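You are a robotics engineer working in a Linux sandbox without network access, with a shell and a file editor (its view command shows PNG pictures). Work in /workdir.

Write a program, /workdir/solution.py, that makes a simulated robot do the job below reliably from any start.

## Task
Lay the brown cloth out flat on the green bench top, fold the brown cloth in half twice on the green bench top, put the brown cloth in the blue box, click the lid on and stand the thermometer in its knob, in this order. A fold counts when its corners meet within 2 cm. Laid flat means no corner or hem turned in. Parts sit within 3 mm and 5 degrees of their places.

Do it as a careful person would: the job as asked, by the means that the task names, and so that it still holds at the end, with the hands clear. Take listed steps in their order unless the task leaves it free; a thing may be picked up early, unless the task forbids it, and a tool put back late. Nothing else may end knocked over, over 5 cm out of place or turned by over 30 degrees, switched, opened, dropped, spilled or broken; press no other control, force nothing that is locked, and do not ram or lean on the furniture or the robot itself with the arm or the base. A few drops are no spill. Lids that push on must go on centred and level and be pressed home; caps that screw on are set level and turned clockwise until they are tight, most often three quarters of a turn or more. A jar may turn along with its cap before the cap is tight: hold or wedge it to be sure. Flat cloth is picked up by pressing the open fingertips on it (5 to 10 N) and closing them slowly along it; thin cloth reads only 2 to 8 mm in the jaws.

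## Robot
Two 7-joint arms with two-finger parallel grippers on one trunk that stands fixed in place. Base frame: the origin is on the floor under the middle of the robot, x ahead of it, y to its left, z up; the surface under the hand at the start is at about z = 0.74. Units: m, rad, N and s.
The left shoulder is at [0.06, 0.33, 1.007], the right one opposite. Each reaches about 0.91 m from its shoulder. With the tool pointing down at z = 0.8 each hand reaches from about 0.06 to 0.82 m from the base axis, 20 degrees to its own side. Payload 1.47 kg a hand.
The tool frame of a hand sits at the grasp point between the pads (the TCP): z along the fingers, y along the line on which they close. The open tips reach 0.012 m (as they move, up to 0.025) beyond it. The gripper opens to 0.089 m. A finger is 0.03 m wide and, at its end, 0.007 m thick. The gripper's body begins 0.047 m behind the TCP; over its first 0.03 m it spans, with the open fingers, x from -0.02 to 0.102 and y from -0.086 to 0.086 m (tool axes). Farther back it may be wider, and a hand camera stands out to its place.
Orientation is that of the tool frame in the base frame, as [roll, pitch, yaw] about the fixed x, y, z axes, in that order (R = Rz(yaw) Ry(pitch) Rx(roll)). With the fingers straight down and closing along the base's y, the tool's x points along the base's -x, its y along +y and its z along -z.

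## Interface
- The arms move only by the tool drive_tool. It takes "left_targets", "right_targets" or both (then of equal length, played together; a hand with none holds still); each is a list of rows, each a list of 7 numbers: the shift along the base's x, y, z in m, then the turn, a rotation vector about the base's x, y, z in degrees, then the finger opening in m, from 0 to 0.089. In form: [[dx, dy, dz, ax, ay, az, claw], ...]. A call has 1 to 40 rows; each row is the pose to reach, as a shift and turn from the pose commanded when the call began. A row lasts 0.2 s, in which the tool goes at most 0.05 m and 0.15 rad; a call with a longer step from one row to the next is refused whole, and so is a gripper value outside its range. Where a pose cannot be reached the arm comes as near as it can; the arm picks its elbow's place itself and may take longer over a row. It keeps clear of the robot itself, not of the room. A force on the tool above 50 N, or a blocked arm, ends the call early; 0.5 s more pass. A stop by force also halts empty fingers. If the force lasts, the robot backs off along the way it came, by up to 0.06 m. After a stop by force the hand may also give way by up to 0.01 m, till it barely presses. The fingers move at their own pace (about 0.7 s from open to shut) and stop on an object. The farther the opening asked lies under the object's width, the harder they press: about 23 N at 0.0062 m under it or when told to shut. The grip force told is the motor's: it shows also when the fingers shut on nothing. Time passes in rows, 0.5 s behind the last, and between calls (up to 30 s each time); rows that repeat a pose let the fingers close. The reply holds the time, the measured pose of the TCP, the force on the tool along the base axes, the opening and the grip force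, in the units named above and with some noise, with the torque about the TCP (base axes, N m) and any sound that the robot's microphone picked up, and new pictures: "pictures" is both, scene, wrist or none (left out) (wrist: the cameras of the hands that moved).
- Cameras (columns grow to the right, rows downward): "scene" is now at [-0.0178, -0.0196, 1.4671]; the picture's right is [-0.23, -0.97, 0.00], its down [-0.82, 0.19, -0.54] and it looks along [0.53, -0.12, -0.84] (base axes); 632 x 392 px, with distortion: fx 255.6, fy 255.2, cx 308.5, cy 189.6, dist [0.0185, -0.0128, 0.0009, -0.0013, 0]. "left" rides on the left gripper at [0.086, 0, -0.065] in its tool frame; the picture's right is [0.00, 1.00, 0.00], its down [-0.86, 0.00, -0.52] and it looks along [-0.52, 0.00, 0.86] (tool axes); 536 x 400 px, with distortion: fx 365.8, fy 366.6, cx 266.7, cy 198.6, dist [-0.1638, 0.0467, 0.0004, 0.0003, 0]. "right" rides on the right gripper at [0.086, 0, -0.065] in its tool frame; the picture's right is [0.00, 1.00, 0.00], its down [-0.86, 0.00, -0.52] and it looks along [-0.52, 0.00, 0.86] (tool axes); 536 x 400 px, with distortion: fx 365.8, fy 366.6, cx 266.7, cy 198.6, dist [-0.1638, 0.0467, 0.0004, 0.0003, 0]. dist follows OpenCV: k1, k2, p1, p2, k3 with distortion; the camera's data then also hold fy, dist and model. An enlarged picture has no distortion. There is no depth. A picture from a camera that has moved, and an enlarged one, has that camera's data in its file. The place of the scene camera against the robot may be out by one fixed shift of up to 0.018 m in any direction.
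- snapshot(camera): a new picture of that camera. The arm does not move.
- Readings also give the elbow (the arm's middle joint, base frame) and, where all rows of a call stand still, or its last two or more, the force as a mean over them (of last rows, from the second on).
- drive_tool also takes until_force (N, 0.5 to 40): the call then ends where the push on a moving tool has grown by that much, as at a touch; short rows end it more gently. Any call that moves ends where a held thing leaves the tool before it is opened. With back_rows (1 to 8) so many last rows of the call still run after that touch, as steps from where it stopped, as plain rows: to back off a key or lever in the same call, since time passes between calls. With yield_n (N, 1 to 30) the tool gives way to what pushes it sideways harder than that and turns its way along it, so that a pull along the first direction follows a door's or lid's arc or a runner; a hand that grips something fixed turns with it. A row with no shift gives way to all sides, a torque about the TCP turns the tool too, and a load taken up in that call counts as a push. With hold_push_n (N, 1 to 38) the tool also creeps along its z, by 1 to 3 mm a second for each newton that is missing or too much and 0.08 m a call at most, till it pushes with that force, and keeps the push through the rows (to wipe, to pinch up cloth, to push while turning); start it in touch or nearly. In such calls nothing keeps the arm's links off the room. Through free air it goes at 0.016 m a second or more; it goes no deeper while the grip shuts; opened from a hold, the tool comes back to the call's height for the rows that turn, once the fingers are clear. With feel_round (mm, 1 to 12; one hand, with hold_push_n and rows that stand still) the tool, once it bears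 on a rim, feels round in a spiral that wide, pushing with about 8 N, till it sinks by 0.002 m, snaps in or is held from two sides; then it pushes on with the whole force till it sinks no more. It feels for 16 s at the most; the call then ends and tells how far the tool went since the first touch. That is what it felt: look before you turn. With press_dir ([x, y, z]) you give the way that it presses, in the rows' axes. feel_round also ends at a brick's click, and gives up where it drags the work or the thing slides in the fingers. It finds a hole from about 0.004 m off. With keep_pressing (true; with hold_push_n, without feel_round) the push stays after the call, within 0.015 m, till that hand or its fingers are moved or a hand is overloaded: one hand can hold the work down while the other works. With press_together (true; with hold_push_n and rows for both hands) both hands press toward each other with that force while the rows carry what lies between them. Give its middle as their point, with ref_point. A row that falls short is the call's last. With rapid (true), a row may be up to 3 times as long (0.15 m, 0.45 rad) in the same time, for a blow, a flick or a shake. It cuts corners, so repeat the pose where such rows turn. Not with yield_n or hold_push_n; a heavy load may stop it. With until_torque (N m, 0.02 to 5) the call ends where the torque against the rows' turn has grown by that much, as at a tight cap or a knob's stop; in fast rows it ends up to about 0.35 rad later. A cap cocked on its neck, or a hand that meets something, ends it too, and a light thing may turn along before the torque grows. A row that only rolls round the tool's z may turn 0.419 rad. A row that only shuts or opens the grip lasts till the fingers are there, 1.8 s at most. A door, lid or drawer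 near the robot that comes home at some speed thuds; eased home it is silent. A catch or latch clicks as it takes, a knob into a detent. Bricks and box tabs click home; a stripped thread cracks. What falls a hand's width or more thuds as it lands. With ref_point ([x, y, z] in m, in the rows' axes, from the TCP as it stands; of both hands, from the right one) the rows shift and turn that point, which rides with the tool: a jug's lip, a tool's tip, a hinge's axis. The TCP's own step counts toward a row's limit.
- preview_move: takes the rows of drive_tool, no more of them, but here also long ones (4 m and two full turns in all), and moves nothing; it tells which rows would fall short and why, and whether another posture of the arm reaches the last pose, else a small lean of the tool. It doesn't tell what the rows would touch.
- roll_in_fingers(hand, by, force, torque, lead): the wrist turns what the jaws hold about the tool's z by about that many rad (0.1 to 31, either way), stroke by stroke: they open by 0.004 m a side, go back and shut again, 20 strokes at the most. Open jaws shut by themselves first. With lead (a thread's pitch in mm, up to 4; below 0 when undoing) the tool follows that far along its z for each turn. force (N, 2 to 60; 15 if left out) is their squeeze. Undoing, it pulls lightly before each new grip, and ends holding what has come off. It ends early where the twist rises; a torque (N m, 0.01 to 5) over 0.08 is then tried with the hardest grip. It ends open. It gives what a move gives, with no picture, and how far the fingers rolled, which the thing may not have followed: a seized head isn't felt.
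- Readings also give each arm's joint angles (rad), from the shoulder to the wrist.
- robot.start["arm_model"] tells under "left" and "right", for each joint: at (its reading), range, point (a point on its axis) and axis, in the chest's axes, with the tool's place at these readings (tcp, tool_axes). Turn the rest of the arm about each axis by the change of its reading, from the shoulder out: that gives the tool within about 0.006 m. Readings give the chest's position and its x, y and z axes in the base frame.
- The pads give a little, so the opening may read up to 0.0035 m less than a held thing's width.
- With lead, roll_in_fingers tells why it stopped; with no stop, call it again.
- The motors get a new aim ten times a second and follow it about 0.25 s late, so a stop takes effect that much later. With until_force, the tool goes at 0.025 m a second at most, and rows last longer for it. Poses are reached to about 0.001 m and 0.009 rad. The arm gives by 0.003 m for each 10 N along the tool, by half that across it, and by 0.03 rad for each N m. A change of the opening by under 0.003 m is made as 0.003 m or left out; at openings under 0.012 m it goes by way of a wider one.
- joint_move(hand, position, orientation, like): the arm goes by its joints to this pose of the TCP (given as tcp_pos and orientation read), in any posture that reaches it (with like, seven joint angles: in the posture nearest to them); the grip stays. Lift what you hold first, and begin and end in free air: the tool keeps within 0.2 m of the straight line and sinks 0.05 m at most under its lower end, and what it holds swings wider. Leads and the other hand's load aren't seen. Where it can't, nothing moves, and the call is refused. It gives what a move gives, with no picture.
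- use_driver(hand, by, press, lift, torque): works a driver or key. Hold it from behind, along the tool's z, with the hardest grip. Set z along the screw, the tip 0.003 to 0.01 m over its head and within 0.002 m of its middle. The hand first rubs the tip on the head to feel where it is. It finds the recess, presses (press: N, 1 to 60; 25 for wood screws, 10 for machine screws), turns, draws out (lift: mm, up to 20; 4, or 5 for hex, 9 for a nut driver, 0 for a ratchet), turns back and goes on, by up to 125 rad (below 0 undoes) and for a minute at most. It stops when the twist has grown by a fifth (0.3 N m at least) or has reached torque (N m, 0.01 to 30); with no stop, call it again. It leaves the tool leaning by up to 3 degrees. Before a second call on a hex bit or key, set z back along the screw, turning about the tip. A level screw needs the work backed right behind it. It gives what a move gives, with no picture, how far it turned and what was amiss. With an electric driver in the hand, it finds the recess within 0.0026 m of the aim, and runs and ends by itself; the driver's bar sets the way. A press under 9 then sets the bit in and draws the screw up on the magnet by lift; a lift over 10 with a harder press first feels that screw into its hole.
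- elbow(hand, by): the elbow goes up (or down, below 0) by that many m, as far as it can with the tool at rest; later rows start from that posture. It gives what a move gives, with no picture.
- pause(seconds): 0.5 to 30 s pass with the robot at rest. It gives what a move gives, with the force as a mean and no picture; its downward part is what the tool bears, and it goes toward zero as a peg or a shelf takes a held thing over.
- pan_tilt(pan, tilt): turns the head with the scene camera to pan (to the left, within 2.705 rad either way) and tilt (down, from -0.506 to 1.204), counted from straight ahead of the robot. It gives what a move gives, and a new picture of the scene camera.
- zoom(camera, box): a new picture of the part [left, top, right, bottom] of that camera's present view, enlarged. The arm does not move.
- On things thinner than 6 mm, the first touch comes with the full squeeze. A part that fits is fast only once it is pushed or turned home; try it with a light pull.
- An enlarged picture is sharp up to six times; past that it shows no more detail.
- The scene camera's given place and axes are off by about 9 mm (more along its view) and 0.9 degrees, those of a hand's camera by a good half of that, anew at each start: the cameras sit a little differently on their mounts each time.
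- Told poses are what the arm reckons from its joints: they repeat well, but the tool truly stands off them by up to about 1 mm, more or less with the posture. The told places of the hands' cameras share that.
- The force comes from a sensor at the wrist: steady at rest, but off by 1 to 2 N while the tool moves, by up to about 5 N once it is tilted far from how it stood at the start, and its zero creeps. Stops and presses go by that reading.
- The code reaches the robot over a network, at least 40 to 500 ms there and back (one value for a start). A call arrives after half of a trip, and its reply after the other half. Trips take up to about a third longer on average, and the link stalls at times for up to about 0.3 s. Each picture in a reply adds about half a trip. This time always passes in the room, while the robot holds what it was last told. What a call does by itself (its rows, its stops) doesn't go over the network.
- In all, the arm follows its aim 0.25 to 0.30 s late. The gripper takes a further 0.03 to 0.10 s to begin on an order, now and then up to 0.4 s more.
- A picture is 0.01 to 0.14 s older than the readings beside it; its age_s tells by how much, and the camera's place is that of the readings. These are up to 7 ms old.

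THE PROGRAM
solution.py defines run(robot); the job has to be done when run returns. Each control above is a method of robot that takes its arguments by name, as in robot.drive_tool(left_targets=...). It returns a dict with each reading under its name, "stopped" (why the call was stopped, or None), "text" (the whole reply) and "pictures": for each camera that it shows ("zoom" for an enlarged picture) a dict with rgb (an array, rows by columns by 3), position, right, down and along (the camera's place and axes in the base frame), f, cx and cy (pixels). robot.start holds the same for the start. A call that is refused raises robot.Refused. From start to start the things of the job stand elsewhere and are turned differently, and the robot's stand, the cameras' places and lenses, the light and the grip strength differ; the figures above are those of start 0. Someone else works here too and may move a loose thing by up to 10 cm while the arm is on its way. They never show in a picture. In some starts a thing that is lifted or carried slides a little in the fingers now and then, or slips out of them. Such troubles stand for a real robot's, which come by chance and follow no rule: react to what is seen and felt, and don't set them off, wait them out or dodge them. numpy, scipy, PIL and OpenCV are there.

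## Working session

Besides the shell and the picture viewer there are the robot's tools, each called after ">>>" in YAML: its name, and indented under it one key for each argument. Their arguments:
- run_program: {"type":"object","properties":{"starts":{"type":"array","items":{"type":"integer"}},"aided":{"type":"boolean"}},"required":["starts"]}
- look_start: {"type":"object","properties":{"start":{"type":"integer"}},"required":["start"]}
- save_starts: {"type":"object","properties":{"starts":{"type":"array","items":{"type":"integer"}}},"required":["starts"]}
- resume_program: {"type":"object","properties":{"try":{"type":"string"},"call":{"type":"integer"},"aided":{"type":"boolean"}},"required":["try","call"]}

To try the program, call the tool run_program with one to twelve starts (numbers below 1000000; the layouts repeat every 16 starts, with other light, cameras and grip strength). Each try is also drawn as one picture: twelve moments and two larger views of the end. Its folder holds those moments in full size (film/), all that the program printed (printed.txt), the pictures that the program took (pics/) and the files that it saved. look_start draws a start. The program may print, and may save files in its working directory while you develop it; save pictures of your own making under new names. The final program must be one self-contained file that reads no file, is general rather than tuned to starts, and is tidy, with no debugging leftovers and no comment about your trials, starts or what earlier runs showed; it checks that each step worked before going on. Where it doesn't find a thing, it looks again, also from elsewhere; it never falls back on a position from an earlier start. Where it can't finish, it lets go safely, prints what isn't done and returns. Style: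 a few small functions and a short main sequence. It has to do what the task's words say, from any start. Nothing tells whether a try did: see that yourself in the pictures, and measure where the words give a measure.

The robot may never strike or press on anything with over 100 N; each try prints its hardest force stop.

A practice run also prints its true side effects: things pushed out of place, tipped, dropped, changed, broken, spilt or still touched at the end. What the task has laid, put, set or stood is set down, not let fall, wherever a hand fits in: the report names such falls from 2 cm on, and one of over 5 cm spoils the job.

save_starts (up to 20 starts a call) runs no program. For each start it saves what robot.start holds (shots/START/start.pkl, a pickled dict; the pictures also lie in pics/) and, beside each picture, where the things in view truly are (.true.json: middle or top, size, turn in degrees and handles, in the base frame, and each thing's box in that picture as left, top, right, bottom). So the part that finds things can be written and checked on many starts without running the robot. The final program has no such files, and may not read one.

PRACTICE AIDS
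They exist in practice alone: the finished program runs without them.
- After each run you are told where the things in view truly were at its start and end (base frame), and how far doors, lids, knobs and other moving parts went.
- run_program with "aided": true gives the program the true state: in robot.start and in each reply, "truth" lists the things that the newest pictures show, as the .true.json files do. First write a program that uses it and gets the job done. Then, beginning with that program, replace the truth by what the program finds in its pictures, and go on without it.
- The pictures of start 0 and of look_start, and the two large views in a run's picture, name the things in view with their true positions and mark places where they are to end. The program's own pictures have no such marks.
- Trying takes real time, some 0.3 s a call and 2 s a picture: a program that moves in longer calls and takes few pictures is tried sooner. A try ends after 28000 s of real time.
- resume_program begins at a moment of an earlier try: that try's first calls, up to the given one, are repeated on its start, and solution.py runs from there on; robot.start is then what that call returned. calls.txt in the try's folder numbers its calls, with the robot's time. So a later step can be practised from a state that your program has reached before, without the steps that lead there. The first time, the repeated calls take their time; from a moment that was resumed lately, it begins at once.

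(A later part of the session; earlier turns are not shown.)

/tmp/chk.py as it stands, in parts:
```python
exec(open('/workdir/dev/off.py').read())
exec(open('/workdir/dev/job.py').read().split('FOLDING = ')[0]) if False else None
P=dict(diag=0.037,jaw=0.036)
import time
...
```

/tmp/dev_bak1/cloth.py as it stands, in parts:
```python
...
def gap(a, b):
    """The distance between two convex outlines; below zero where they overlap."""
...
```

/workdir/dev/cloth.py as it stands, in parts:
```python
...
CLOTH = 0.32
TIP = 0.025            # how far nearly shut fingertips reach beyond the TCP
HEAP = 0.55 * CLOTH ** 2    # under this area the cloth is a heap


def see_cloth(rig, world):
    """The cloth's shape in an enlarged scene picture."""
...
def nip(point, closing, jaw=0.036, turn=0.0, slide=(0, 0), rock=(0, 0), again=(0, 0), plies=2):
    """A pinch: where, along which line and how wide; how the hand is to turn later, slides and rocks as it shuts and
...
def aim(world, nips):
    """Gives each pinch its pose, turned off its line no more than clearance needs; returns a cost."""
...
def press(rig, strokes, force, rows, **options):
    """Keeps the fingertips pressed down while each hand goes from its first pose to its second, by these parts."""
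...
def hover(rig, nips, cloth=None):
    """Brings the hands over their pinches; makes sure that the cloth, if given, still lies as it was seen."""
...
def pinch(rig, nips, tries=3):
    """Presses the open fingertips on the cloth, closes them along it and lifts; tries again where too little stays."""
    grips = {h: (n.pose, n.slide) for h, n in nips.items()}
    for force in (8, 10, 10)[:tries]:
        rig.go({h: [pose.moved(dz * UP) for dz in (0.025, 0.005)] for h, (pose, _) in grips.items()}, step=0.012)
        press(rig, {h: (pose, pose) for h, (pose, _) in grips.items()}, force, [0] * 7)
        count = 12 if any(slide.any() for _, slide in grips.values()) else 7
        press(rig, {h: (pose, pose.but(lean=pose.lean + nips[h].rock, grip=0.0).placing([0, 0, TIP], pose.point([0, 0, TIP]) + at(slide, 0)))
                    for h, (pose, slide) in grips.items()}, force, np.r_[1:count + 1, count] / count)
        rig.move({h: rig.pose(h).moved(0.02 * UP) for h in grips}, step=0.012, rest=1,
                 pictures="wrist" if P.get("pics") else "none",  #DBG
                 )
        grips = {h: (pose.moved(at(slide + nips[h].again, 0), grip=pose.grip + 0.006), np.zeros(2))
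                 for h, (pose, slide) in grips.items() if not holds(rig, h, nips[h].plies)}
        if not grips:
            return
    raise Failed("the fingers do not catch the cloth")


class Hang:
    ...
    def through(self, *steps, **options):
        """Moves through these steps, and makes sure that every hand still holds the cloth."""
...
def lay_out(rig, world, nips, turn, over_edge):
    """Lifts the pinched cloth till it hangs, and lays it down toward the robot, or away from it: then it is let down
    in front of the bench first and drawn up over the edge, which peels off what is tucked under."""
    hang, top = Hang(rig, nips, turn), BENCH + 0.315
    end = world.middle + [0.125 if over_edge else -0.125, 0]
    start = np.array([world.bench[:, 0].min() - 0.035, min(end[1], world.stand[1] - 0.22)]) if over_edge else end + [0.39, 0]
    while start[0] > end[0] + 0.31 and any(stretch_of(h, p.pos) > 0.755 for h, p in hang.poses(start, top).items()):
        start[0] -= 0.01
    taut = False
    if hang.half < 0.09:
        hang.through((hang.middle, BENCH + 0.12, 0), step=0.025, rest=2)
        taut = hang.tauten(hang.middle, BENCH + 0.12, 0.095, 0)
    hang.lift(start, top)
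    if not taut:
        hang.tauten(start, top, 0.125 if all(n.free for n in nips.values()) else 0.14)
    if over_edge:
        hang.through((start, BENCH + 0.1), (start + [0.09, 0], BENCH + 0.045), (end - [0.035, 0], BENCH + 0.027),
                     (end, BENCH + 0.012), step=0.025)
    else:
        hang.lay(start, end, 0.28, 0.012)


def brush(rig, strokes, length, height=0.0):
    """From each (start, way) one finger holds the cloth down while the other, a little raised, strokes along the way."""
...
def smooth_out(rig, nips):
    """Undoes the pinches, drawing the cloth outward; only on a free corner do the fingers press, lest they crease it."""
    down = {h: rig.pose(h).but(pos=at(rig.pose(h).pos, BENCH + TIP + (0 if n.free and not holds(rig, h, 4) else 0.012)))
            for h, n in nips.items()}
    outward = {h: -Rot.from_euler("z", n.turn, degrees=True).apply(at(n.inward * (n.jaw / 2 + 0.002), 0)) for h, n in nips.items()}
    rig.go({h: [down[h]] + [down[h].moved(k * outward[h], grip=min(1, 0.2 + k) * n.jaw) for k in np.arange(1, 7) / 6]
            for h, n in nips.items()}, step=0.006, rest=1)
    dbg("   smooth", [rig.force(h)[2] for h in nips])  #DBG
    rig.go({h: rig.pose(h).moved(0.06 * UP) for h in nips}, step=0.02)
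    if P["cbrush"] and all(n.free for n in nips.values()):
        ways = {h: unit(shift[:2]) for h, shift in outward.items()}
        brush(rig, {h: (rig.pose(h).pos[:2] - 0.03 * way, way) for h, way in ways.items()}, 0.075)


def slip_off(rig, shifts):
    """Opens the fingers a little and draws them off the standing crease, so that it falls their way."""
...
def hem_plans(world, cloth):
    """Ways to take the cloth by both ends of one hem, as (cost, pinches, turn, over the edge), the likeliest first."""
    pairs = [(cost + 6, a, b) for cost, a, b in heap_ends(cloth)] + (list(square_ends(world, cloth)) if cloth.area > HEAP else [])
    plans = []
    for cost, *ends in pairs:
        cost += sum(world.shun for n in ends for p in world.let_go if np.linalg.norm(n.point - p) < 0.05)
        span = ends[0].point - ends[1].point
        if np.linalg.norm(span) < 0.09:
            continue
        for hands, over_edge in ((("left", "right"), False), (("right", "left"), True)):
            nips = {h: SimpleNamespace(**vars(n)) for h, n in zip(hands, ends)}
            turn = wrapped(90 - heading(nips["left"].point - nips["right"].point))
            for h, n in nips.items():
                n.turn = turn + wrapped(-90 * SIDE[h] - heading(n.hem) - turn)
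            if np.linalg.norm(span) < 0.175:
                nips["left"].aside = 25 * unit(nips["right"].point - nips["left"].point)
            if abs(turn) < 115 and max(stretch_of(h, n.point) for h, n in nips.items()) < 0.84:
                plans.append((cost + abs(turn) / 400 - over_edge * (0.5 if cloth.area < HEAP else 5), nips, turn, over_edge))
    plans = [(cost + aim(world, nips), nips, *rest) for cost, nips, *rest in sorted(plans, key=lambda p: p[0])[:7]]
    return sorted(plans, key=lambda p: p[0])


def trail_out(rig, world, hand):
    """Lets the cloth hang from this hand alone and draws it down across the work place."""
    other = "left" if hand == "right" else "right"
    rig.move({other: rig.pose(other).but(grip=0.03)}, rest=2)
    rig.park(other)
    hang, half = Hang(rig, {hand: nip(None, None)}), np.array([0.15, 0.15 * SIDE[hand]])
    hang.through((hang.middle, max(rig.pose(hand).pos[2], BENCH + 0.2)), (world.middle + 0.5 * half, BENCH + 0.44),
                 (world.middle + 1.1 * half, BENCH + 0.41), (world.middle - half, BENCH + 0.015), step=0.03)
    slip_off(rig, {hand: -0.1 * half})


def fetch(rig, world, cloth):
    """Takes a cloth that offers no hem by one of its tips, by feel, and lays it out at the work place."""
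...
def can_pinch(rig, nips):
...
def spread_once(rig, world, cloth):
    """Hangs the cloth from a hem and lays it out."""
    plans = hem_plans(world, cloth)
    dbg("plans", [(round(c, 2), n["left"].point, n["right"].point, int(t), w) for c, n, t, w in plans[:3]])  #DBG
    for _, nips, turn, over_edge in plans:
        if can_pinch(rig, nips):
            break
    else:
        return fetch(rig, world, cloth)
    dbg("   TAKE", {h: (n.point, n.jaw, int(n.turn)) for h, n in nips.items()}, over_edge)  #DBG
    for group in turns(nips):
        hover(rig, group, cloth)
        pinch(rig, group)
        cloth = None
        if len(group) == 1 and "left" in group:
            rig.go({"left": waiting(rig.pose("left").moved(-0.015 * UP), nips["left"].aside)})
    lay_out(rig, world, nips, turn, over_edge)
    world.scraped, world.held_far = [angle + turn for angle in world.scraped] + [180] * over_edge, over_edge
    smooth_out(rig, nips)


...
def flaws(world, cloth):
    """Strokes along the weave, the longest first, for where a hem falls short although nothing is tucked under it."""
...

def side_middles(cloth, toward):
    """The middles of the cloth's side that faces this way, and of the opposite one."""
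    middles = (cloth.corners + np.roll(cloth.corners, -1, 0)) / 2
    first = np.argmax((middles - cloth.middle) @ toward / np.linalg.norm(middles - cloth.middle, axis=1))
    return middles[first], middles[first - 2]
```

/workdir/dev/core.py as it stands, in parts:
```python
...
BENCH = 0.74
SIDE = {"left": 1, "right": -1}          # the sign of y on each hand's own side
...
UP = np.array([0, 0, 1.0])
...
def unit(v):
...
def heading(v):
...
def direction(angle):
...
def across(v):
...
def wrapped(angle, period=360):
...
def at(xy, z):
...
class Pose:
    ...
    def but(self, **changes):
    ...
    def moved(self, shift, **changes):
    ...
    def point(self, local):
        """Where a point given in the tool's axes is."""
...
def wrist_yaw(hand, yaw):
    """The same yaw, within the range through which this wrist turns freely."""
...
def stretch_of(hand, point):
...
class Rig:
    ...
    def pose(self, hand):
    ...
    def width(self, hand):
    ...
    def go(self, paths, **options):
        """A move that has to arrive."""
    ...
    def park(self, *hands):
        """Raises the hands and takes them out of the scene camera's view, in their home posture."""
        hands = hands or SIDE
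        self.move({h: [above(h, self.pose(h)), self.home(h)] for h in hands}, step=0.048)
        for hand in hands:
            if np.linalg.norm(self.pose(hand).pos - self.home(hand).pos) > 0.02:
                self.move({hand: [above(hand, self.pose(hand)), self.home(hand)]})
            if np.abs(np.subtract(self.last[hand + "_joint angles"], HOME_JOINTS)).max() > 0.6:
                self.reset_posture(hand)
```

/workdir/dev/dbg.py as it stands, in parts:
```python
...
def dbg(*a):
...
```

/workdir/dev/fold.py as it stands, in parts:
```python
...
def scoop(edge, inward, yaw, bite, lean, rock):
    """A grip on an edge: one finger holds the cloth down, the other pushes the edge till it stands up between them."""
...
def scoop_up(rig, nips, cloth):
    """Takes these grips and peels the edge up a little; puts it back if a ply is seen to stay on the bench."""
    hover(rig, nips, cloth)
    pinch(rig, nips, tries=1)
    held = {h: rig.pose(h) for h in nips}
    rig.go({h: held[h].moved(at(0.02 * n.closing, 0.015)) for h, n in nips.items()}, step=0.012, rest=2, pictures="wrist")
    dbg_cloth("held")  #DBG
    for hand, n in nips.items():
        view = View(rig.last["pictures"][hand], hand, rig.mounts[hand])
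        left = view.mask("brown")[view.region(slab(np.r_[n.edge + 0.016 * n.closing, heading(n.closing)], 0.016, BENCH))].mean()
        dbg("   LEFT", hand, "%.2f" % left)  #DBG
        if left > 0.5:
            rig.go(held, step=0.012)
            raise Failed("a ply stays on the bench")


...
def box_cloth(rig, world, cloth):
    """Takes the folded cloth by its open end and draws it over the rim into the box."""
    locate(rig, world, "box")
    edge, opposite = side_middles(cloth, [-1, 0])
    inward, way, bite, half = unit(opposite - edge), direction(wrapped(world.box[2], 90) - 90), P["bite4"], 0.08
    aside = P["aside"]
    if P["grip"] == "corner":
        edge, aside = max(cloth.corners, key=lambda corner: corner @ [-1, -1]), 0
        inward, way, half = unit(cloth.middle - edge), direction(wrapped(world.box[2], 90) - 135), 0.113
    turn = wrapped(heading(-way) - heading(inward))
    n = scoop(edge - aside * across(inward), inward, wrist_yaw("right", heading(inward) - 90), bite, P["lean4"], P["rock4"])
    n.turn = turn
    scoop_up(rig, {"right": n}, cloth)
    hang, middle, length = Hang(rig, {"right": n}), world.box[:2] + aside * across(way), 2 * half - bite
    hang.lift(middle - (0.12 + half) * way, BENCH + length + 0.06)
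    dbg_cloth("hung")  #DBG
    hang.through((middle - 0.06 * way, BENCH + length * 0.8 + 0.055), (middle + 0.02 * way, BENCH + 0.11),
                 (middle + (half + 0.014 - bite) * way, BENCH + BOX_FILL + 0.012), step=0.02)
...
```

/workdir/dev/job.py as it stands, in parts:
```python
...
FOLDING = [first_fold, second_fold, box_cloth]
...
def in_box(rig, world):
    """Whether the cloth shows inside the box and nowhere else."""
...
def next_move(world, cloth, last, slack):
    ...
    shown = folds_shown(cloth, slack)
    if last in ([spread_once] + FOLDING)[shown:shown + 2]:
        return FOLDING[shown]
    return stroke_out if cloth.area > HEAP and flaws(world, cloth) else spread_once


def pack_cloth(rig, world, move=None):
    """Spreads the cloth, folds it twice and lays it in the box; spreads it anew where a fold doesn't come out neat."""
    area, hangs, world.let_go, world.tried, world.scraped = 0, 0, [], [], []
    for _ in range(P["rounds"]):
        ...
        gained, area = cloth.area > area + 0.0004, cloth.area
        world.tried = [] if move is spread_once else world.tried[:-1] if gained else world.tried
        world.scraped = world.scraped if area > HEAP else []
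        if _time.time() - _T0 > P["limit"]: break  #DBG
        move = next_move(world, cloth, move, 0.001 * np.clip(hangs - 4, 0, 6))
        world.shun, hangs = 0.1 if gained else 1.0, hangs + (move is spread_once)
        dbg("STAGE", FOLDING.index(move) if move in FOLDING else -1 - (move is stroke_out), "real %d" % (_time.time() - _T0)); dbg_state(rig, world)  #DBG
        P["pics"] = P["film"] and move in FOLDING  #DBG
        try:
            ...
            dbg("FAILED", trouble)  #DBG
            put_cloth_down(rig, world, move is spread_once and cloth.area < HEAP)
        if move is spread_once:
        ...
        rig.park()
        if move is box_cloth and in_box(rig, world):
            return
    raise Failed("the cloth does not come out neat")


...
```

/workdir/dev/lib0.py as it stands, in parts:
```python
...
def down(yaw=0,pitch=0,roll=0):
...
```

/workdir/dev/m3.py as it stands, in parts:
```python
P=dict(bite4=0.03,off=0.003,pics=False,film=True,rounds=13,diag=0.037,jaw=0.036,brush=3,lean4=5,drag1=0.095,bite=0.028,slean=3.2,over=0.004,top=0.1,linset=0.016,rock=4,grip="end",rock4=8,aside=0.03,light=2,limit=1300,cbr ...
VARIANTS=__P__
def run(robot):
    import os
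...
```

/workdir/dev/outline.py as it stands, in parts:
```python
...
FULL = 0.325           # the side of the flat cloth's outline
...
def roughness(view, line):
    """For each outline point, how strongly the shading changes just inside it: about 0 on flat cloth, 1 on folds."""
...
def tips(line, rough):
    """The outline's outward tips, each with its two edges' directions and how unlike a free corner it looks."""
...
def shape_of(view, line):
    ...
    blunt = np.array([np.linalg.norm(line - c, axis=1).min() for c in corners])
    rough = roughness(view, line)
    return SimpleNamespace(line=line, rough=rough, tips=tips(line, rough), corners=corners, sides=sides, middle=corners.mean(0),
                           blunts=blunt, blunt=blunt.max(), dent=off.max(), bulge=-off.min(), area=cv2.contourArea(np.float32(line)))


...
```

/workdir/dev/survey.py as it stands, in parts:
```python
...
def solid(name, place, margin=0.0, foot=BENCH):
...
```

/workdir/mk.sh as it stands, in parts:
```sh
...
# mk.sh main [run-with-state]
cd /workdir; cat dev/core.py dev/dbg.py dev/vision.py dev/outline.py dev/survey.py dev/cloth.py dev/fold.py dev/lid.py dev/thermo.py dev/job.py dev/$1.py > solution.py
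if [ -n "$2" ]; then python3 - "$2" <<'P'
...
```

View /workdir/pics/a.png

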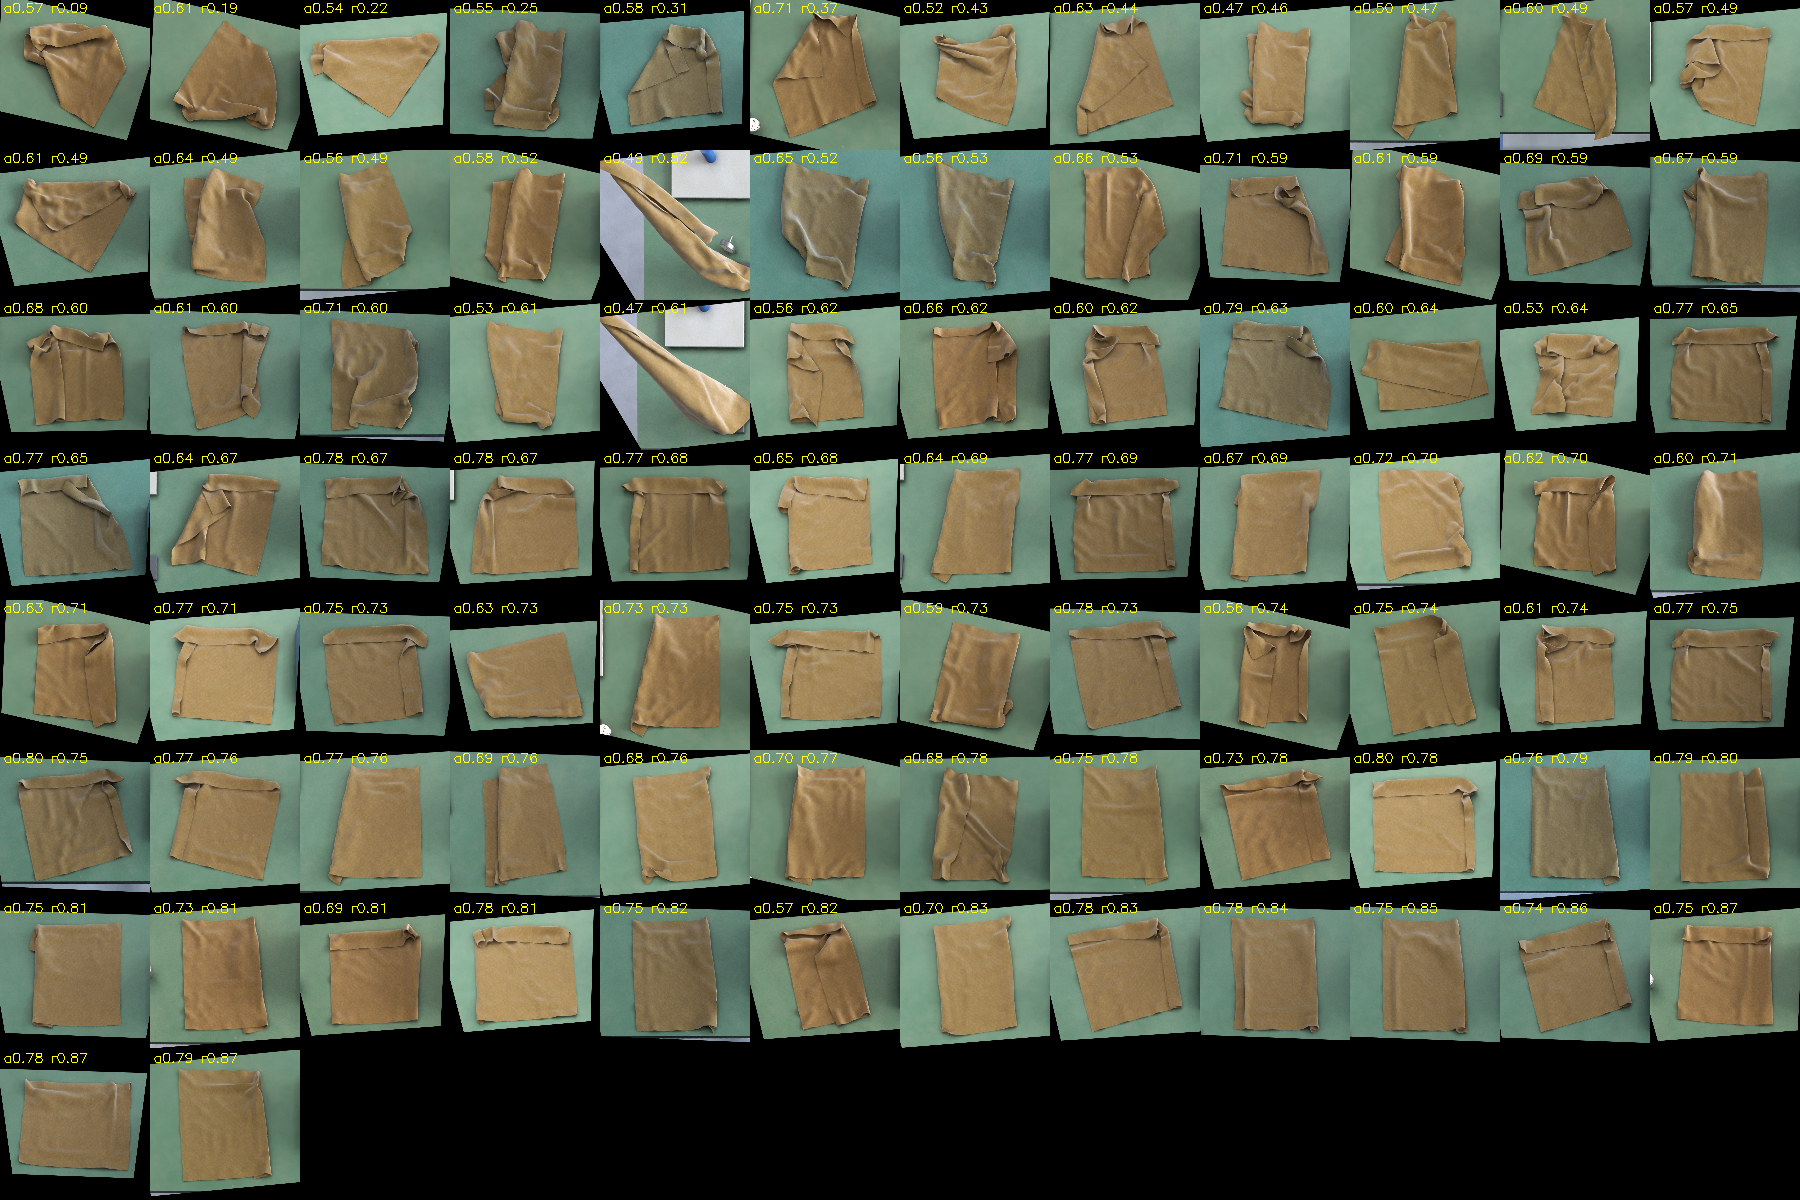

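```bash
cd /workdir && python3 - <<'E'
import re
def sub(f,a,b,n=1):
    s=open(f).read(); assert a in s,(f,a); open(f,'w').write(s.replace(a,b) if n==0 else s.replace(a,b,n))
o,c,j,fo,co='dev/outline.py','dev/cloth.py','dev/job.py','dev/fold.py','dev/core.py'
sub(co,'HOME_JOINTS)).max() > 0.6','HOME_JOINTS)).max() > 0.3')
sub(o,'''    rough = roughness(view, line)
    return SimpleNamespace(line=line, rough=rough, tips=tips(line, rough), corners=corners, sides=sides, middle=corners.mean(0),
                           blunts=blunt, blunt=blunt.max(), dent=off.max(), bulge=-off.min(), area=cv2.contourArea(np.float32(line)))''',
'''    rough, area = roughness(view, line), cv2.contourArea(np.float32(line))
    oblong = abs(np.exp(4j * np.radians(heading((np.roll(line, -8, 0) - np.roll(line, 8, 0)).T))).mean())
    return SimpleNamespace(line=line, rough=rough, tips=tips(line, rough), corners=corners, sides=sides, middle=corners.mean(0),
                           blunts=blunt, blunt=blunt.max(), dent=off.max(), bulge=-off.min(), area=area,
                           spread=area > 0.55 * CLOTH ** 2 and oblong > 0.57)''')
sub(c,'''HEAP = 0.55 * CLOTH ** 2    # under this area the cloth is a heap
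''','')
sub(c,'if cloth.area > HEAP else []','if cloth.spread else []')
sub(c,'(0.5 if cloth.area < HEAP else 5)','(5 if cloth.spread else 0.5)')
sub(c,'''    if over_edge:
        hang.through((start, BENCH + 0.1), (start + [0.09, 0], BENCH + 0.045), (end - [0.035, 0], BENCH + 0.027),
                     (end, BENCH + 0.012), step=0.025)''','''    if over_edge and P["pics"]:  #DBG
        hang.through((start, BENCH + P["dip"]), step=0.025); hang.through((start + [0.11, 0], BENCH + 0.02), step=0.025)  #DBG
        hang.through((start + [0.22, 0], BENCH + 0.02), step=0.025); hang.through((end - [0.035, 0], BENCH + 0.02), (end, BENCH + 0.012), step=0.025)  #DBG
    elif over_edge:
        hang.through((start, BENCH + P["dip"]), (start + [0.09, 0], BENCH + 0.02), (end - [0.035, 0], BENCH + 0.02),
                     (end, BENCH + 0.012), step=0.025)''')
sub(c,'''    if P["cbrush"] and all(n.free for n in nips.values()):
        ways = {h: unit(shift[:2]) for h, shift in outward.items()}
        brush(rig, {h: (rig.pose(h).pos[:2] - 0.03 * way, way) for h, way in ways.items()}, 0.075)
''','')
sub(c,'world.scraped, world.held_far = [angle + turn for angle in world.scraped] + [180] * over_edge, over_edge','world.scraped, world.held_far = [180] * over_edge, over_edge')
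sub(c,'''def side_middles(''','''def curled_corner(world, cloth):
    """A corner that falls short although the hems beside it don't, and that has not been tried; else None."""
    if abs(cloth.sides - FULL).max() < 0.014:
        for k in np.argsort(-cloth.blunts):
            if 0.008 < cloth.blunts[k] < 0.025 and sum(np.linalg.norm(p - cloth.corners[k]) < 0.03 for p, _ in world.tried) < 2:
                return cloth.corners[k]
    return None


def crimp(rig, world, cloth):
    """Pushes a curled-up corner into an arch and draws it out again, so that it bends down."""
    corner = curled_corner(world, cloth)
    face, jaw, shut = P["crimp"][sum(np.linalg.norm(p - corner) < 0.03 for p, _ in world.tried)]  #DBG
    inward, hand = unit(cloth.middle - corner), min(SIDE, key=lambda h: stretch_of(h, corner))
    world.tried.append((corner, -inward))
    n = nip(corner + (face + jaw / 2) * inward, inward, jaw)
    aim(world, {hand: n})
    dbg("   CRIMP", (face, jaw, shut), cloth.blunts, corner)  #DBG
    hover(rig, {hand: n}, cloth)
    rig.go({hand: n.pose.moved(0.005 * UP)}, step=0.008)
    press(rig, {hand: (n.pose, n.pose)}, 8, [0] * 7)
    press(rig, {hand: (n.pose, n.pose.moved(at((jaw - shut) / 2 * inward, 0), grip=shut))}, 8, np.r_[1:9, 8] / 8)
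    press(rig, {hand: (rig.pose(hand), rig.pose(hand).moved(at((shut - jaw - 0.012) / 2 * inward, 0), grip=jaw + 0.012))}, 6, np.r_[1:9, 8] / 8)
    rig.go({hand: rig.pose(hand).moved(0.05 * UP)}, step=0.02,
           pictures="wrist" if P.get("pics") else "none",  #DBG
           )


def side_middles(''')
sub(c,'''    dbg("plans", [(round(c, 2), n["left"].point, n["right"].point, int(t), w) for c, n, t, w in plans[:3]])  #DBG
    for _, nips, turn, over_edge in plans:
        if can_pinch(rig, nips):''','''    dbg("plans", [(round(float(c), 2), n["left"].point, n["right"].point, int(t), w) for c, n, t, w in plans[:3]])  #DBG
    for cost, nips, turn, over_edge in plans:
        if cost < world.fussy and can_pinch(rig, nips):''')
sub(c,'''    else:
        return fetch(rig, world, cloth)
''','''    else:
        return fetch(rig, world, cloth)
    world.fussy = 13
''')
sub(c,'''    slip_off(rig, {hand: -0.1 * half})
''','''    slip_off(rig, {hand: -0.1 * half})
    world.fussy, world.scraped = 99, []
''')
sub(j,'''    if last in ([spread_once] + FOLDING)[shown:shown + 2]:
        return FOLDING[shown]
    return stroke_out if cloth.area > HEAP and flaws(world, cloth) else spread_once''','''    if shown == 0 and last in (spread_once, crimp, first_fold) or shown > 0 and last in FOLDING[shown - 1:shown + 1]:
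        return FOLDING[shown]
    if curled_corner(world, cloth) is not None and last in (spread_once, crimp):
        return crimp
    return stroke_out if cloth.spread and flaws(world, cloth) else spread_once''')
sub(j,'world.scraped = 0, 0, [], [], []','world.scraped, world.fussy = 0, 0, [], [], [], 99')
sub(j,'world.tried[:-1] if gained else','world.tried[:-1] if gained and move is stroke_out else')
sub(j,'''        world.scraped = world.scraped if area > HEAP else []
''','')
sub(j,'-1 - (move is stroke_out)','-1 - (move is stroke_out) - 2 * (move is crimp)')
sub(j,'P["pics"] = P["film"] and move in FOLDING','P["pics"] = P["film"] and (move in FOLDING or move is crimp or P["lays"] and cloth.spread)')
sub(j,'move is spread_once and cloth.area < HEAP)','move is spread_once and not cloth.spread)')
sub(fo,'''    edge, opposite = side_middles(cloth, [-1, 0])
    inward, way, bite, half = unit(opposite - edge), direction(wrapped(world.box[2], 90) - 90), P["bite4"], 0.08
    aside = P["aside"]
    if P["grip"] == "corner":
        edge, aside = max(cloth.corners, key=lambda corner: corner @ [-1, -1]), 0
        inward, way, half = unit(cloth.middle - edge), direction(wrapped(world.box[2], 90) - 135), 0.113
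    turn = wrapped(heading(-way) - heading(inward))
    n = scoop(edge - aside * across(inward), inward, wrist_yaw("right", heading(inward) - 90), bite, P["lean4"], P["rock4"])
''','''    side, goal, aside = {"end": (180, -90, P["aside"]), "far": (0, -90, 0), "left": (90, 0, 0)}[P["grip"]]
    edge, opposite = side_middles(cloth, direction(side))
    inward, way, bite, half = unit(opposite - edge), direction(wrapped(world.box[2], 90) + goal), P["bite4"], 0.08
    turn = wrapped(heading(-way) - heading(inward))
    yaw = min((wrist_yaw("right", heading(inward) + flip) for flip in (90, -90)), key=lambda yaw: abs(yaw + turn / 2 + 120))
    n = scoop(edge - aside * across(inward), inward, yaw, bite, P["lean4"], P["rock4"])
''')
sub(fo,'if left > 0.5:','if left > 0.2:')
sub(c,'''    for force in (8, 10, 10)[:tries]:
''','''    for force in (P["force"], 10, 10)[:tries]:
''')
s=open('dev/m3.py').read()
s=s.replace('lean4=5,','lean4=4.5,').replace('rock4=8','rock4=0').replace('cbrush=True','dip=0.025,lays=False,force=8,crimp=[(0.011,0.036,0.013),(0.02,0.045,0.013)]').replace('rounds=13','rounds=16').replace('limit=1300','limit=1150')
s=s.replace('def run(robot):','''TESTS=[(0.03,4,0,8),(0.03,4,0,20),(0.045,4,0,12),(0.02,5,0,15),(0.03,2,0,20),(0.03,6,-4,15)]
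def scoop_tests(rig, world, cloth):
    for i,(side,aside) in enumerate([(180,0.055),(-90,-0.02),(180,0.018),(-90,0.02),(180,-0.02),(-90,-0.06)]):
        bite,lean,rock,P["force"]=t=TESTS[(i+P["k"])%6]
        edge, opposite = side_middles(cloth, direction(side)); inward=unit(opposite-edge)
        n = scoop(edge - aside * across(inward), inward, wrist_yaw("right", heading(inward) + (-90 if side==180 else 90)), bite, lean, rock)
        dbg("   TEST",t,side,aside)
        try:
            scoop_up(rig, {"right": n}, None); rig.go({"right":rig.pose("right").moved(at(-0.02*inward,-0.015))},step=0.012)
        except Failed: pass
        dbg("   TESTW",rig.width("right"))
        rig.go({"right":rig.pose("right").but(pos=at(rig.pose("right").pos,BENCH+TIP+0.008))},step=0.012)
        root=rig.pose("right").point([0,0,TIP])[:2]
        slip_off(rig, {"right": -0.02*inward}); brush(rig, {"right": (root + 0.03 * inward, -inward)}, 0.066+bite-0.03)
        rig.park("right"); cloth=see_cloth(rig,world)
    P["force"]=8
    return _box(rig,world,cloth)
_box=box_cloth
def box_cloth(rig,world,cloth):
    if P["test"]:
        P["test"]=False
        return scoop_tests(rig,world,cloth)
    return _box(rig,world,cloth)
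FOLDING[2]=box_cloth
def run(robot):''').replace("    for group in","    P['k']=k\n    for group in")
open('dev/m3.py','w').write(s)
sub(j,'''        if move is box_cloth and in_box(rig, world):
            return''','''        if move is box_cloth and in_box(rig, world):
            return
        if move is box_cloth and "k" in P and rig.last["time_s"] and gap(see_cloth(rig, world).line, solid("box", world.box)) < 0: return  #DBG''')
E
grep -n HEAP dev/*.py | grep -v old; ./ex.sh m3 "" "v=[[dict(grip='far'),dict(grip='left')],[dict(test=True),dict(test=True),dict(test=False)],[dict(lays=False),dict(lays=True),dict(lays=True),dict(lays=False)],[dict(),dict(),dict(crimp=[(0.02,0.045,0.013),(0.011,0.05,0.013)]),dict(crimp=[(0.011,0.05,0.013),(0.011,0.036,0.013)])]]"; python3 /tmp/chk.py 2>&1 | tail -3
```

```text
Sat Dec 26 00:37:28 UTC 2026
    pl=hem_plans(w,cl); fl=flaws(w,cl) if cl.area>HEAP else []
                                                  ^^^^
NameError: name 'HEAP' is not defined
```

```bash
cd /workdir && sed -i 's/cl.area>HEAP/cl.spread/' /tmp/chk.py && python3 /tmp/chk.py 2>&1 | tail -3
```

```text
051_start9/004_cloth.pkl 7 [(np.float64(-4.5), 91, True), (np.float64(-2.4), 2, True)] 0 0.2
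   tucked [90, -179, -89, 1] [0.012 0.001 0.001 0.002] [0.  0.3 0.  0. ] scraped [180]
051_start9/005_cloth.pkl 7 [(np.float64(-4.1), 89, True), (np.float64(-2.9), -2, True)] 0 0.2
```

>>> run_program:
  starts: [0,1,2,3,4,5,6,7,12,13,14,15]
  aided: true

```text
start 0: the program ran to its end; ended at 473 s after 209 calls; force stops 0; side effects: none; picture: runs/053_start0/film.png
truly, at the start (base frame, m): brown cloth middle [0.44, -0.105, 0.758], its own corners [[0.477, -0.031, 0.741], [0.545, -0.1, 0.742], [0.331, -0.171, 0.741], [0.345, 0.009, 0.742]], 33% lying open; green bench top top [0.6, -0.1, 0.74], turned -90.0 degrees; blue box top [0.47, -0.425, 0.798], turned -90.0 degrees; thermometer middle [0.311, 0.16, 0.76], turned 68.0 degrees; white lid middle [0.599, 0.144, 0.76], turned 70.0 degrees; blue box middle [0.47, -0.425, 0.791], turned -90.0 degrees; thermometer stand middle [0.33, 0.225, 0.758], turned -90.0 degrees
truly, at the end (base frame, m): brown cloth middle [0.483, -0.038, 0.743], its own corners [[0.64, -0.114, 0.752], [0.643, -0.106, 0.741], [0.317, -0.11, 0.743], [0.326, -0.114, 0.749]], 49% lying open; green bench top top [0.6, -0.1, 0.74], turned -90.0 degrees; blue box top [0.47, -0.425, 0.798], turned -90.0 degrees; thermometer middle [0.311, 0.16, 0.76], turned 68.0 degrees; white lid middle [0.6, 0.284, 0.76], turned 90.0 degrees; blue box middle [0.47, -0.425, 0.791], turned -90.0 degrees; thermometer stand middle [0.33, 0.225, 0.758], turned -90.0 degrees
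Trouble: the cloth does not come out neat

start 1: the program ran to its end; ended at 474 s after 226 calls; force stops 0; side effects: none; picture: runs/053_start1/film.png
truly, at the start (base frame, m): brown cloth middle [0.533, 0.068, 0.755], its own corners [[0.577, 0.116, 0.741], [0.644, 0.084, 0.744], [0.451, -0.044, 0.741], [0.462, 0.175, 0.742]], 37% lying open; green bench top top [0.65, 0.05, 0.74], turned -90.0 degrees; blue box top [0.52, -0.275, 0.798], turned -90.0 degrees; thermometer middle [0.434, 0.282, 0.76], turned -84.0 degrees; white lid middle [0.706, 0.415, 0.76], turned -58.0 degrees; blue box middle [0.52, -0.275, 0.791], turned -90.0 degrees; thermometer stand middle [0.386, 0.375, 0.758], turned -94.0 degrees
truly, at the end (base frame, m): brown cloth middle [0.498, 0.092, 0.744], its own corners [[0.643, -0.034, 0.741], [0.34, 0.022, 0.741], [0.363, 0.257, 0.75], [0.676, 0.219, 0.745]], 80% lying open; green bench top top [0.65, 0.05, 0.74], turned -90.0 degrees; blue box top [0.52, -0.275, 0.798], turned -90.0 degrees; thermometer middle [0.474, 0.352, 0.76], turned -142.0 degrees; white lid middle [0.706, 0.435, 0.76], turned -90.0 degrees; thermometer stand middle [0.386, 0.375, 0.758], turned -94.0 degrees; blue box middle [0.52, -0.275, 0.791], turned -90.0 degrees
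Trouble: a move was cut short: stopped in row 5 (left hand): the held thing left the tool; the commanded pose is now the measured one
Trouble: a move was cut short: stopped in row 12 (left hand): the held thing left the tool; the commanded pose is now the measured one
Trouble: the cloth does not come out neat

start 2: the program ran to its end; ended at 450 s after 203 calls; force stops 0; side effects: none; picture: runs/053_start2/film.png
truly, at the start (base frame, m): brown cloth middle [0.513, -0.011, 0.757], its own corners [[0.579, 0.024, 0.741], [0.617, -0.043, 0.747], [0.4, -0.076, 0.741], [0.486, 0.124, 0.741]], 35% lying open; green bench top top [0.7, 0.05, 0.74], turned -90.0 degrees; blue box top [0.57, -0.275, 0.798], turned -90.0 degrees; thermometer middle [0.541, 0.241, 0.76], turned -147.0 degrees; white lid middle [0.756, 0.336, 0.76], turned 8.0 degrees; blue box middle [0.57, -0.275, 0.791], turned -90.0 degrees; thermometer stand middle [0.43, 0.375, 0.758], turned -90.0 degrees
truly, at the end (base frame, m): brown cloth middle [0.547, 0.051, 0.743], its own corners [[0.382, -0.028, 0.744], [0.392, -0.023, 0.741], [0.717, -0.018, 0.741], [0.708, -0.026, 0.741]], 51% lying open; green bench top top [0.7, 0.05, 0.74], turned -90.0 degrees; blue box top [0.57, -0.275, 0.798], turned -90.0 degrees; thermometer middle [0.542, 0.379, 0.76], turned 133.0 degrees; white lid middle [0.737, 0.436, 0.76], turned 0.0 degrees; thermometer stand middle [0.43, 0.375, 0.758], turned -90.0 degrees; blue box middle [0.57, -0.275, 0.791], turned -90.0 degrees
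Trouble: the cloth does not come out neat

start 3: the program ran to its end; ended at 670 s after 319 calls; force stops 0; side effects: none; picture: runs/053_start3/film.png
truly, at the start (base frame, m): brown cloth middle [0.485, 0.02, 0.756], its own corners [[0.538, 0.059, 0.741], [0.59, 0.013, 0.741], [0.404, -0.063, 0.741], [0.453, 0.128, 0.742]], 29% lying open; green bench top top [0.65, 0.05, 0.74], turned -90.0 degrees; blue box top [0.52, -0.275, 0.798], turned -90.0 degrees; thermometer middle [0.421, 0.217, 0.76], turned 108.0 degrees; white lid middle [0.707, 0.322, 0.76], turned 110.0 degrees; thermometer stand middle [0.38, 0.375, 0.758], turned -90.0 degrees; blue box middle [0.52, -0.275, 0.791], turned -90.0 degrees
truly, at the end (base frame, m): brown cloth middle [0.522, -0.27, 0.802], its own corners [[0.462, -0.175, 0.803], [0.444, -0.203, 0.809], [0.472, -0.175, 0.806], [0.464, -0.174, 0.804]], 27% lying open; green bench top top [0.65, 0.05, 0.74], turned -90.0 degrees; blue box top [0.52, -0.275, 0.798], turned -90.0 degrees; thermometer middle [0.482, 0.376, 0.76], turned 27.0 degrees; white lid middle [0.708, 0.443, 0.76], turned 90.0 degrees; thermometer stand middle [0.38, 0.375, 0.758], turned -90.0 degrees; blue box middle [0.52, -0.275, 0.791], turned -90.0 degrees

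start 4: the program ran to its end; ended at 522 s after 261 calls; force stops 0; side effects: none; picture: runs/053_start4/film.png
truly, at the start (base frame, m): brown cloth middle [0.487, -0.034, 0.757], its own corners [[0.529, 0.016, 0.741], [0.589, -0.031, 0.741], [0.406, -0.157, 0.742], [0.424, 0.081, 0.742]], 33% lying open; green bench top top [0.6, 0.0, 0.74], turned -90.0 degrees; blue box top [0.47, -0.325, 0.798], turned -90.0 degrees; thermometer middle [0.302, 0.284, 0.768], turned 79.0 degrees; white lid middle [0.588, 0.375, 0.76], turned 116.0 degrees; thermometer stand middle [0.324, 0.321, 0.758], turned -111.0 degrees; blue box middle [0.47, -0.325, 0.791], turned -90.0 degrees
truly, at the end (base frame, m): brown cloth middle [0.467, -0.326, 0.802], its own corners [[0.392, -0.243, 0.807], [0.391, -0.247, 0.799], [0.387, -0.259, 0.811], [0.396, -0.24, 0.806]], 26% lying open; green bench top top [0.6, 0.0, 0.74], turned -90.0 degrees; blue box top [0.47, -0.325, 0.798], turned -90.0 degrees; thermometer middle [0.302, 0.284, 0.768], turned 79.0 degrees; white lid middle [0.528, 0.428, 0.76], turned 115.0 degrees; blue box middle [0.47, -0.325, 0.791], turned -90.0 degrees; thermometer stand middle [0.324, 0.321, 0.758], turned -111.0 degrees
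Trouble: the knob does not look as it should

start 5: the program ran to its end; ended at 460 s after 217 calls; force stops 0; side effects: none; picture: runs/053_start5/film.png
truly, at the start (base frame, m): brown cloth middle [0.443, -0.038, 0.755], its own corners [[0.5, 0.003, 0.741], [0.547, -0.057, 0.749], [0.336, -0.086, 0.741], [0.395, 0.085, 0.742]], 30% lying open; green bench top top [0.6, 0.0, 0.74], turned -90.0 degrees; blue box top [0.47, -0.325, 0.798], turned -90.0 degrees; thermometer middle [0.325, 0.114, 0.76], turned 130.0 degrees; white lid middle [0.54, 0.387, 0.76], turned 111.0 degrees; thermometer stand middle [0.309, 0.218, 0.758], turned -95.0 degrees; blue box middle [0.47, -0.325, 0.791], turned -90.0 degrees
truly, at the end (base frame, m): brown cloth middle [0.539, 0.036, 0.742], its own corners [[0.384, -0.126, 0.741], [0.379, 0.184, 0.743], [0.698, 0.199, 0.745], [0.698, -0.12, 0.751]], 94% lying open; green bench top top [0.6, 0.0, 0.74], turned -90.0 degrees; blue box top [0.47, -0.325, 0.798], turned -90.0 degrees; thermometer middle [0.325, 0.333, 0.76], turned 50.0 degrees; white lid middle [0.54, 0.387, 0.76], turned 90.0 degrees; blue box middle [0.47, -0.325, 0.791], turned -90.0 degrees; thermometer stand middle [0.309, 0.218, 0.758], turned -95.0 degrees
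Trouble: the cloth does not come out neat

start 6: the program ran to its end; ended at 516 s after 267 calls; force stops 0; side effects: none; picture: runs/053_start6/film.png
truly, at the start (base frame, m): brown cloth middle [0.515, 0.082, 0.756], its own corners [[0.569, 0.121, 0.741], [0.618, 0.088, 0.752], [0.45, -0.022, 0.741], [0.506, 0.191, 0.742]], 33% lying open; green bench top top [0.65, 0.05, 0.74], turned -90.0 degrees; blue box top [0.52, -0.275, 0.798], turned -90.0 degrees; thermometer middle [0.492, 0.308, 0.76], turned 58.0 degrees; white lid middle [0.773, 0.264, 0.76], turned -107.0 degrees; blue box middle [0.52, -0.275, 0.791], turned -90.0 degrees; thermometer stand middle [0.38, 0.375, 0.758], turned -90.0 degrees
truly, at the end (base frame, m): brown cloth middle [0.52, -0.277, 0.802], its own corners [[0.452, -0.188, 0.806], [0.449, -0.188, 0.802], [0.451, -0.189, 0.799], [0.444, -0.214, 0.819]], 26% lying open; green bench top top [0.65, 0.05, 0.74], turned -90.0 degrees; blue box top [0.52, -0.275, 0.798], turned -90.0 degrees; thermometer middle [0.492, 0.308, 0.76], turned 58.0 degrees; white lid middle [0.736, 0.442, 0.76], turned -107.0 degrees; thermometer stand middle [0.38, 0.375, 0.758], turned -90.0 degrees; blue box middle [0.52, -0.275, 0.791], turned -90.0 degrees

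start 7: the program ran to its end; ended at 582 s after 266 calls; force stops 0; side effects: none; picture: runs/053_start7/film.png
truly, at the start (base frame, m): brown cloth middle [0.442, 0.07, 0.758], its own corners [[0.457, 0.14, 0.741], [0.532, 0.1, 0.741], [0.34, -0.013, 0.741], [0.354, 0.171, 0.742]], 31% lying open; green bench top top [0.6, 0.05, 0.74], turned -90.0 degrees; blue box top [0.47, -0.275, 0.798], turned -90.0 degrees; thermometer middle [0.291, 0.289, 0.76], turned -15.0 degrees; white lid middle [0.652, 0.374, 0.76], turned 45.0 degrees; blue box middle [0.47, -0.275, 0.791], turned -90.0 degrees; thermometer stand middle [0.341, 0.375, 0.758], turned -81.0 degrees
truly, at the end (base frame, m): 
Trouble: the thing to be taken has moved
Trouble: the cloth does not come out neat

start 12: the program ran to its end; ended at 525 s after 215 calls; force stops 0; side effects: none; picture: runs/053_start12/film.png
truly, at the start (base frame, m): brown cloth middle [0.55, 0.034, 0.756], its own corners [[0.599, 0.068, 0.741], [0.645, 0.004, 0.741], [0.436, -0.078, 0.743], [0.498, 0.145, 0.742]], 32% lying open; green bench top top [0.7, 0.05, 0.74], turned -90.0 degrees; blue box top [0.57, -0.275, 0.798], turned -90.0 degrees; thermometer middle [0.478, 0.463, 0.76], turned 168.0 degrees; white lid middle [0.755, 0.235, 0.76], turned -170.0 degrees; thermometer stand middle [0.43, 0.375, 0.758], turned -90.0 degrees; blue box middle [0.57, -0.275, 0.791], turned -90.0 degrees
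truly, at the end (base frame, m): brown cloth middle [0.545, 0.05, 0.743], its own corners [[0.709, -0.025, 0.748], [0.702, -0.025, 0.741], [0.383, -0.022, 0.741], [0.385, -0.029, 0.748]], 51% lying open; green bench top top [0.7, 0.05, 0.74], turned -90.0 degrees; blue box top [0.57, -0.275, 0.798], turned -90.0 degrees; thermometer middle [0.478, 0.463, 0.76], turned 168.0 degrees; white lid middle [0.734, 0.436, 0.76], turned -180.0 degrees; thermometer stand middle [0.43, 0.375, 0.758], turned -90.0 degrees; blue box middle [0.57, -0.275, 0.791], turned -90.0 degrees
Trouble: the cloth does not come out neat

start 13: the program ran to its end; ended at 463 s after 241 calls; force stops 0; side effects: none; picture: runs/053_start13/film.png
truly, at the start (base frame, m): brown cloth middle [0.411, 0.014, 0.757], its own corners [[0.463, 0.066, 0.741], [0.521, 0.007, 0.744], [0.296, -0.057, 0.741], [0.404, 0.133, 0.742]], 33% lying open; green bench top top [0.55, 0.0, 0.74], turned -90.0 degrees; blue box top [0.42, -0.325, 0.798], turned -90.0 degrees; thermometer middle [0.254, 0.176, 0.76], turned -153.0 degrees; white lid middle [0.499, 0.33, 0.76], turned -118.0 degrees; blue box middle [0.42, -0.325, 0.791], turned -90.0 degrees; thermometer stand middle [0.28, 0.325, 0.758], turned -90.0 degrees
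truly, at the end (base frame, m): brown cloth middle [0.477, 0.056, 0.743], its own corners [[0.334, 0.223, 0.747], [0.623, 0.187, 0.741], [0.629, -0.106, 0.748], [0.306, -0.096, 0.741]], 91% lying open; green bench top top [0.55, 0.0, 0.74], turned -90.0 degrees; blue box top [0.42, -0.325, 0.798], turned -90.0 degrees; thermometer middle [0.294, 0.434, 0.76], turned 128.0 degrees; white lid middle [0.499, 0.389, 0.76], turned -90.0 degrees; blue box middle [0.42, -0.325, 0.791], turned -90.0 degrees; thermometer stand middle [0.28, 0.325, 0.758], turned -90.0 degrees
Trouble: the cloth does not come out neat

start 14: the program ran to its end; ended at 467 s after 191 calls; force stops 0; side effects: none; picture: runs/053_start14/film.png
truly, at the start (base frame, m): brown cloth middle [0.406, -0.054, 0.758], its own corners [[0.456, -0.012, 0.741], [0.514, -0.054, 0.742], [0.281, -0.139, 0.743], [0.395, 0.067, 0.741]], 37% lying open; green bench top top [0.6, 0.0, 0.74], turned -90.0 degrees; blue box top [0.47, -0.325, 0.798], turned -90.0 degrees; thermometer middle [0.366, 0.473, 0.76], turned -21.0 degrees; white lid middle [0.605, 0.237, 0.76], turned -66.0 degrees; blue box middle [0.47, -0.325, 0.791], turned -90.0 degrees; thermometer stand middle [0.33, 0.325, 0.758], turned -90.0 degrees
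truly, at the end (base frame, m): brown cloth middle [0.395, 0.018, 0.744], its own corners [[0.317, -0.063, 0.746], [0.313, -0.053, 0.742], [0.306, -0.047, 0.741], [0.327, -0.054, 0.758]], 26% lying open; green bench top top [0.6, 0.0, 0.74], turned -90.0 degrees; blue box top [0.47, -0.325, 0.798], turned -90.0 degrees; thermometer middle [0.366, 0.473, 0.76], turned -21.0 degrees; white lid middle [0.605, 0.397, 0.76], turned -90.0 degrees; blue box middle [0.47, -0.325, 0.791], turned -90.0 degrees; thermometer stand middle [0.33, 0.325, 0.758], turned -90.0 degrees
Trouble: the cloth does not come out neat

start 15: the program ran to its end; ended at 497 s after 202 calls; force stops 0; side effects: none; picture: runs/053_start15/film.png
truly, at the start (base frame, m): brown cloth middle [0.506, -0.069, 0.756], its own corners [[0.539, -0.022, 0.741], [0.604, -0.048, 0.746], [0.454, -0.176, 0.741], [0.43, 0.028, 0.742]], 26% lying open; green bench top top [0.65, -0.05, 0.74], turned -90.0 degrees; blue box top [0.52, -0.375, 0.798], turned -90.0 degrees; thermometer middle [0.334, 0.334, 0.752], turned 69.0 degrees; white lid middle [0.672, 0.248, 0.76], turned 156.0 degrees; blue box middle [0.52, -0.375, 0.791], turned -90.0 degrees
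truly, at the end (base frame, m): brown cloth middle [0.405, 0.0, 0.744], its own corners [[0.334, -0.085, 0.741], [0.434, 0.01, 0.745], [0.333, -0.082, 0.746], [0.337, -0.091, 0.742]], 26% lying open; green bench top top [0.65, -0.05, 0.74], turned -90.0 degrees; blue box top [0.52, -0.375, 0.798], turned -90.0 degrees; thermometer middle [0.334, 0.334, 0.752], turned 69.0 degrees; white lid middle [0.733, 0.347, 0.76], turned 155.0 degrees; blue box middle [0.52, -0.375, 0.791], turned -90.0 degrees; thermometer stand middle [0.382, 0.283, 0.758], turned -93.0 degrees
Trouble: the cloth does not come out neat
```

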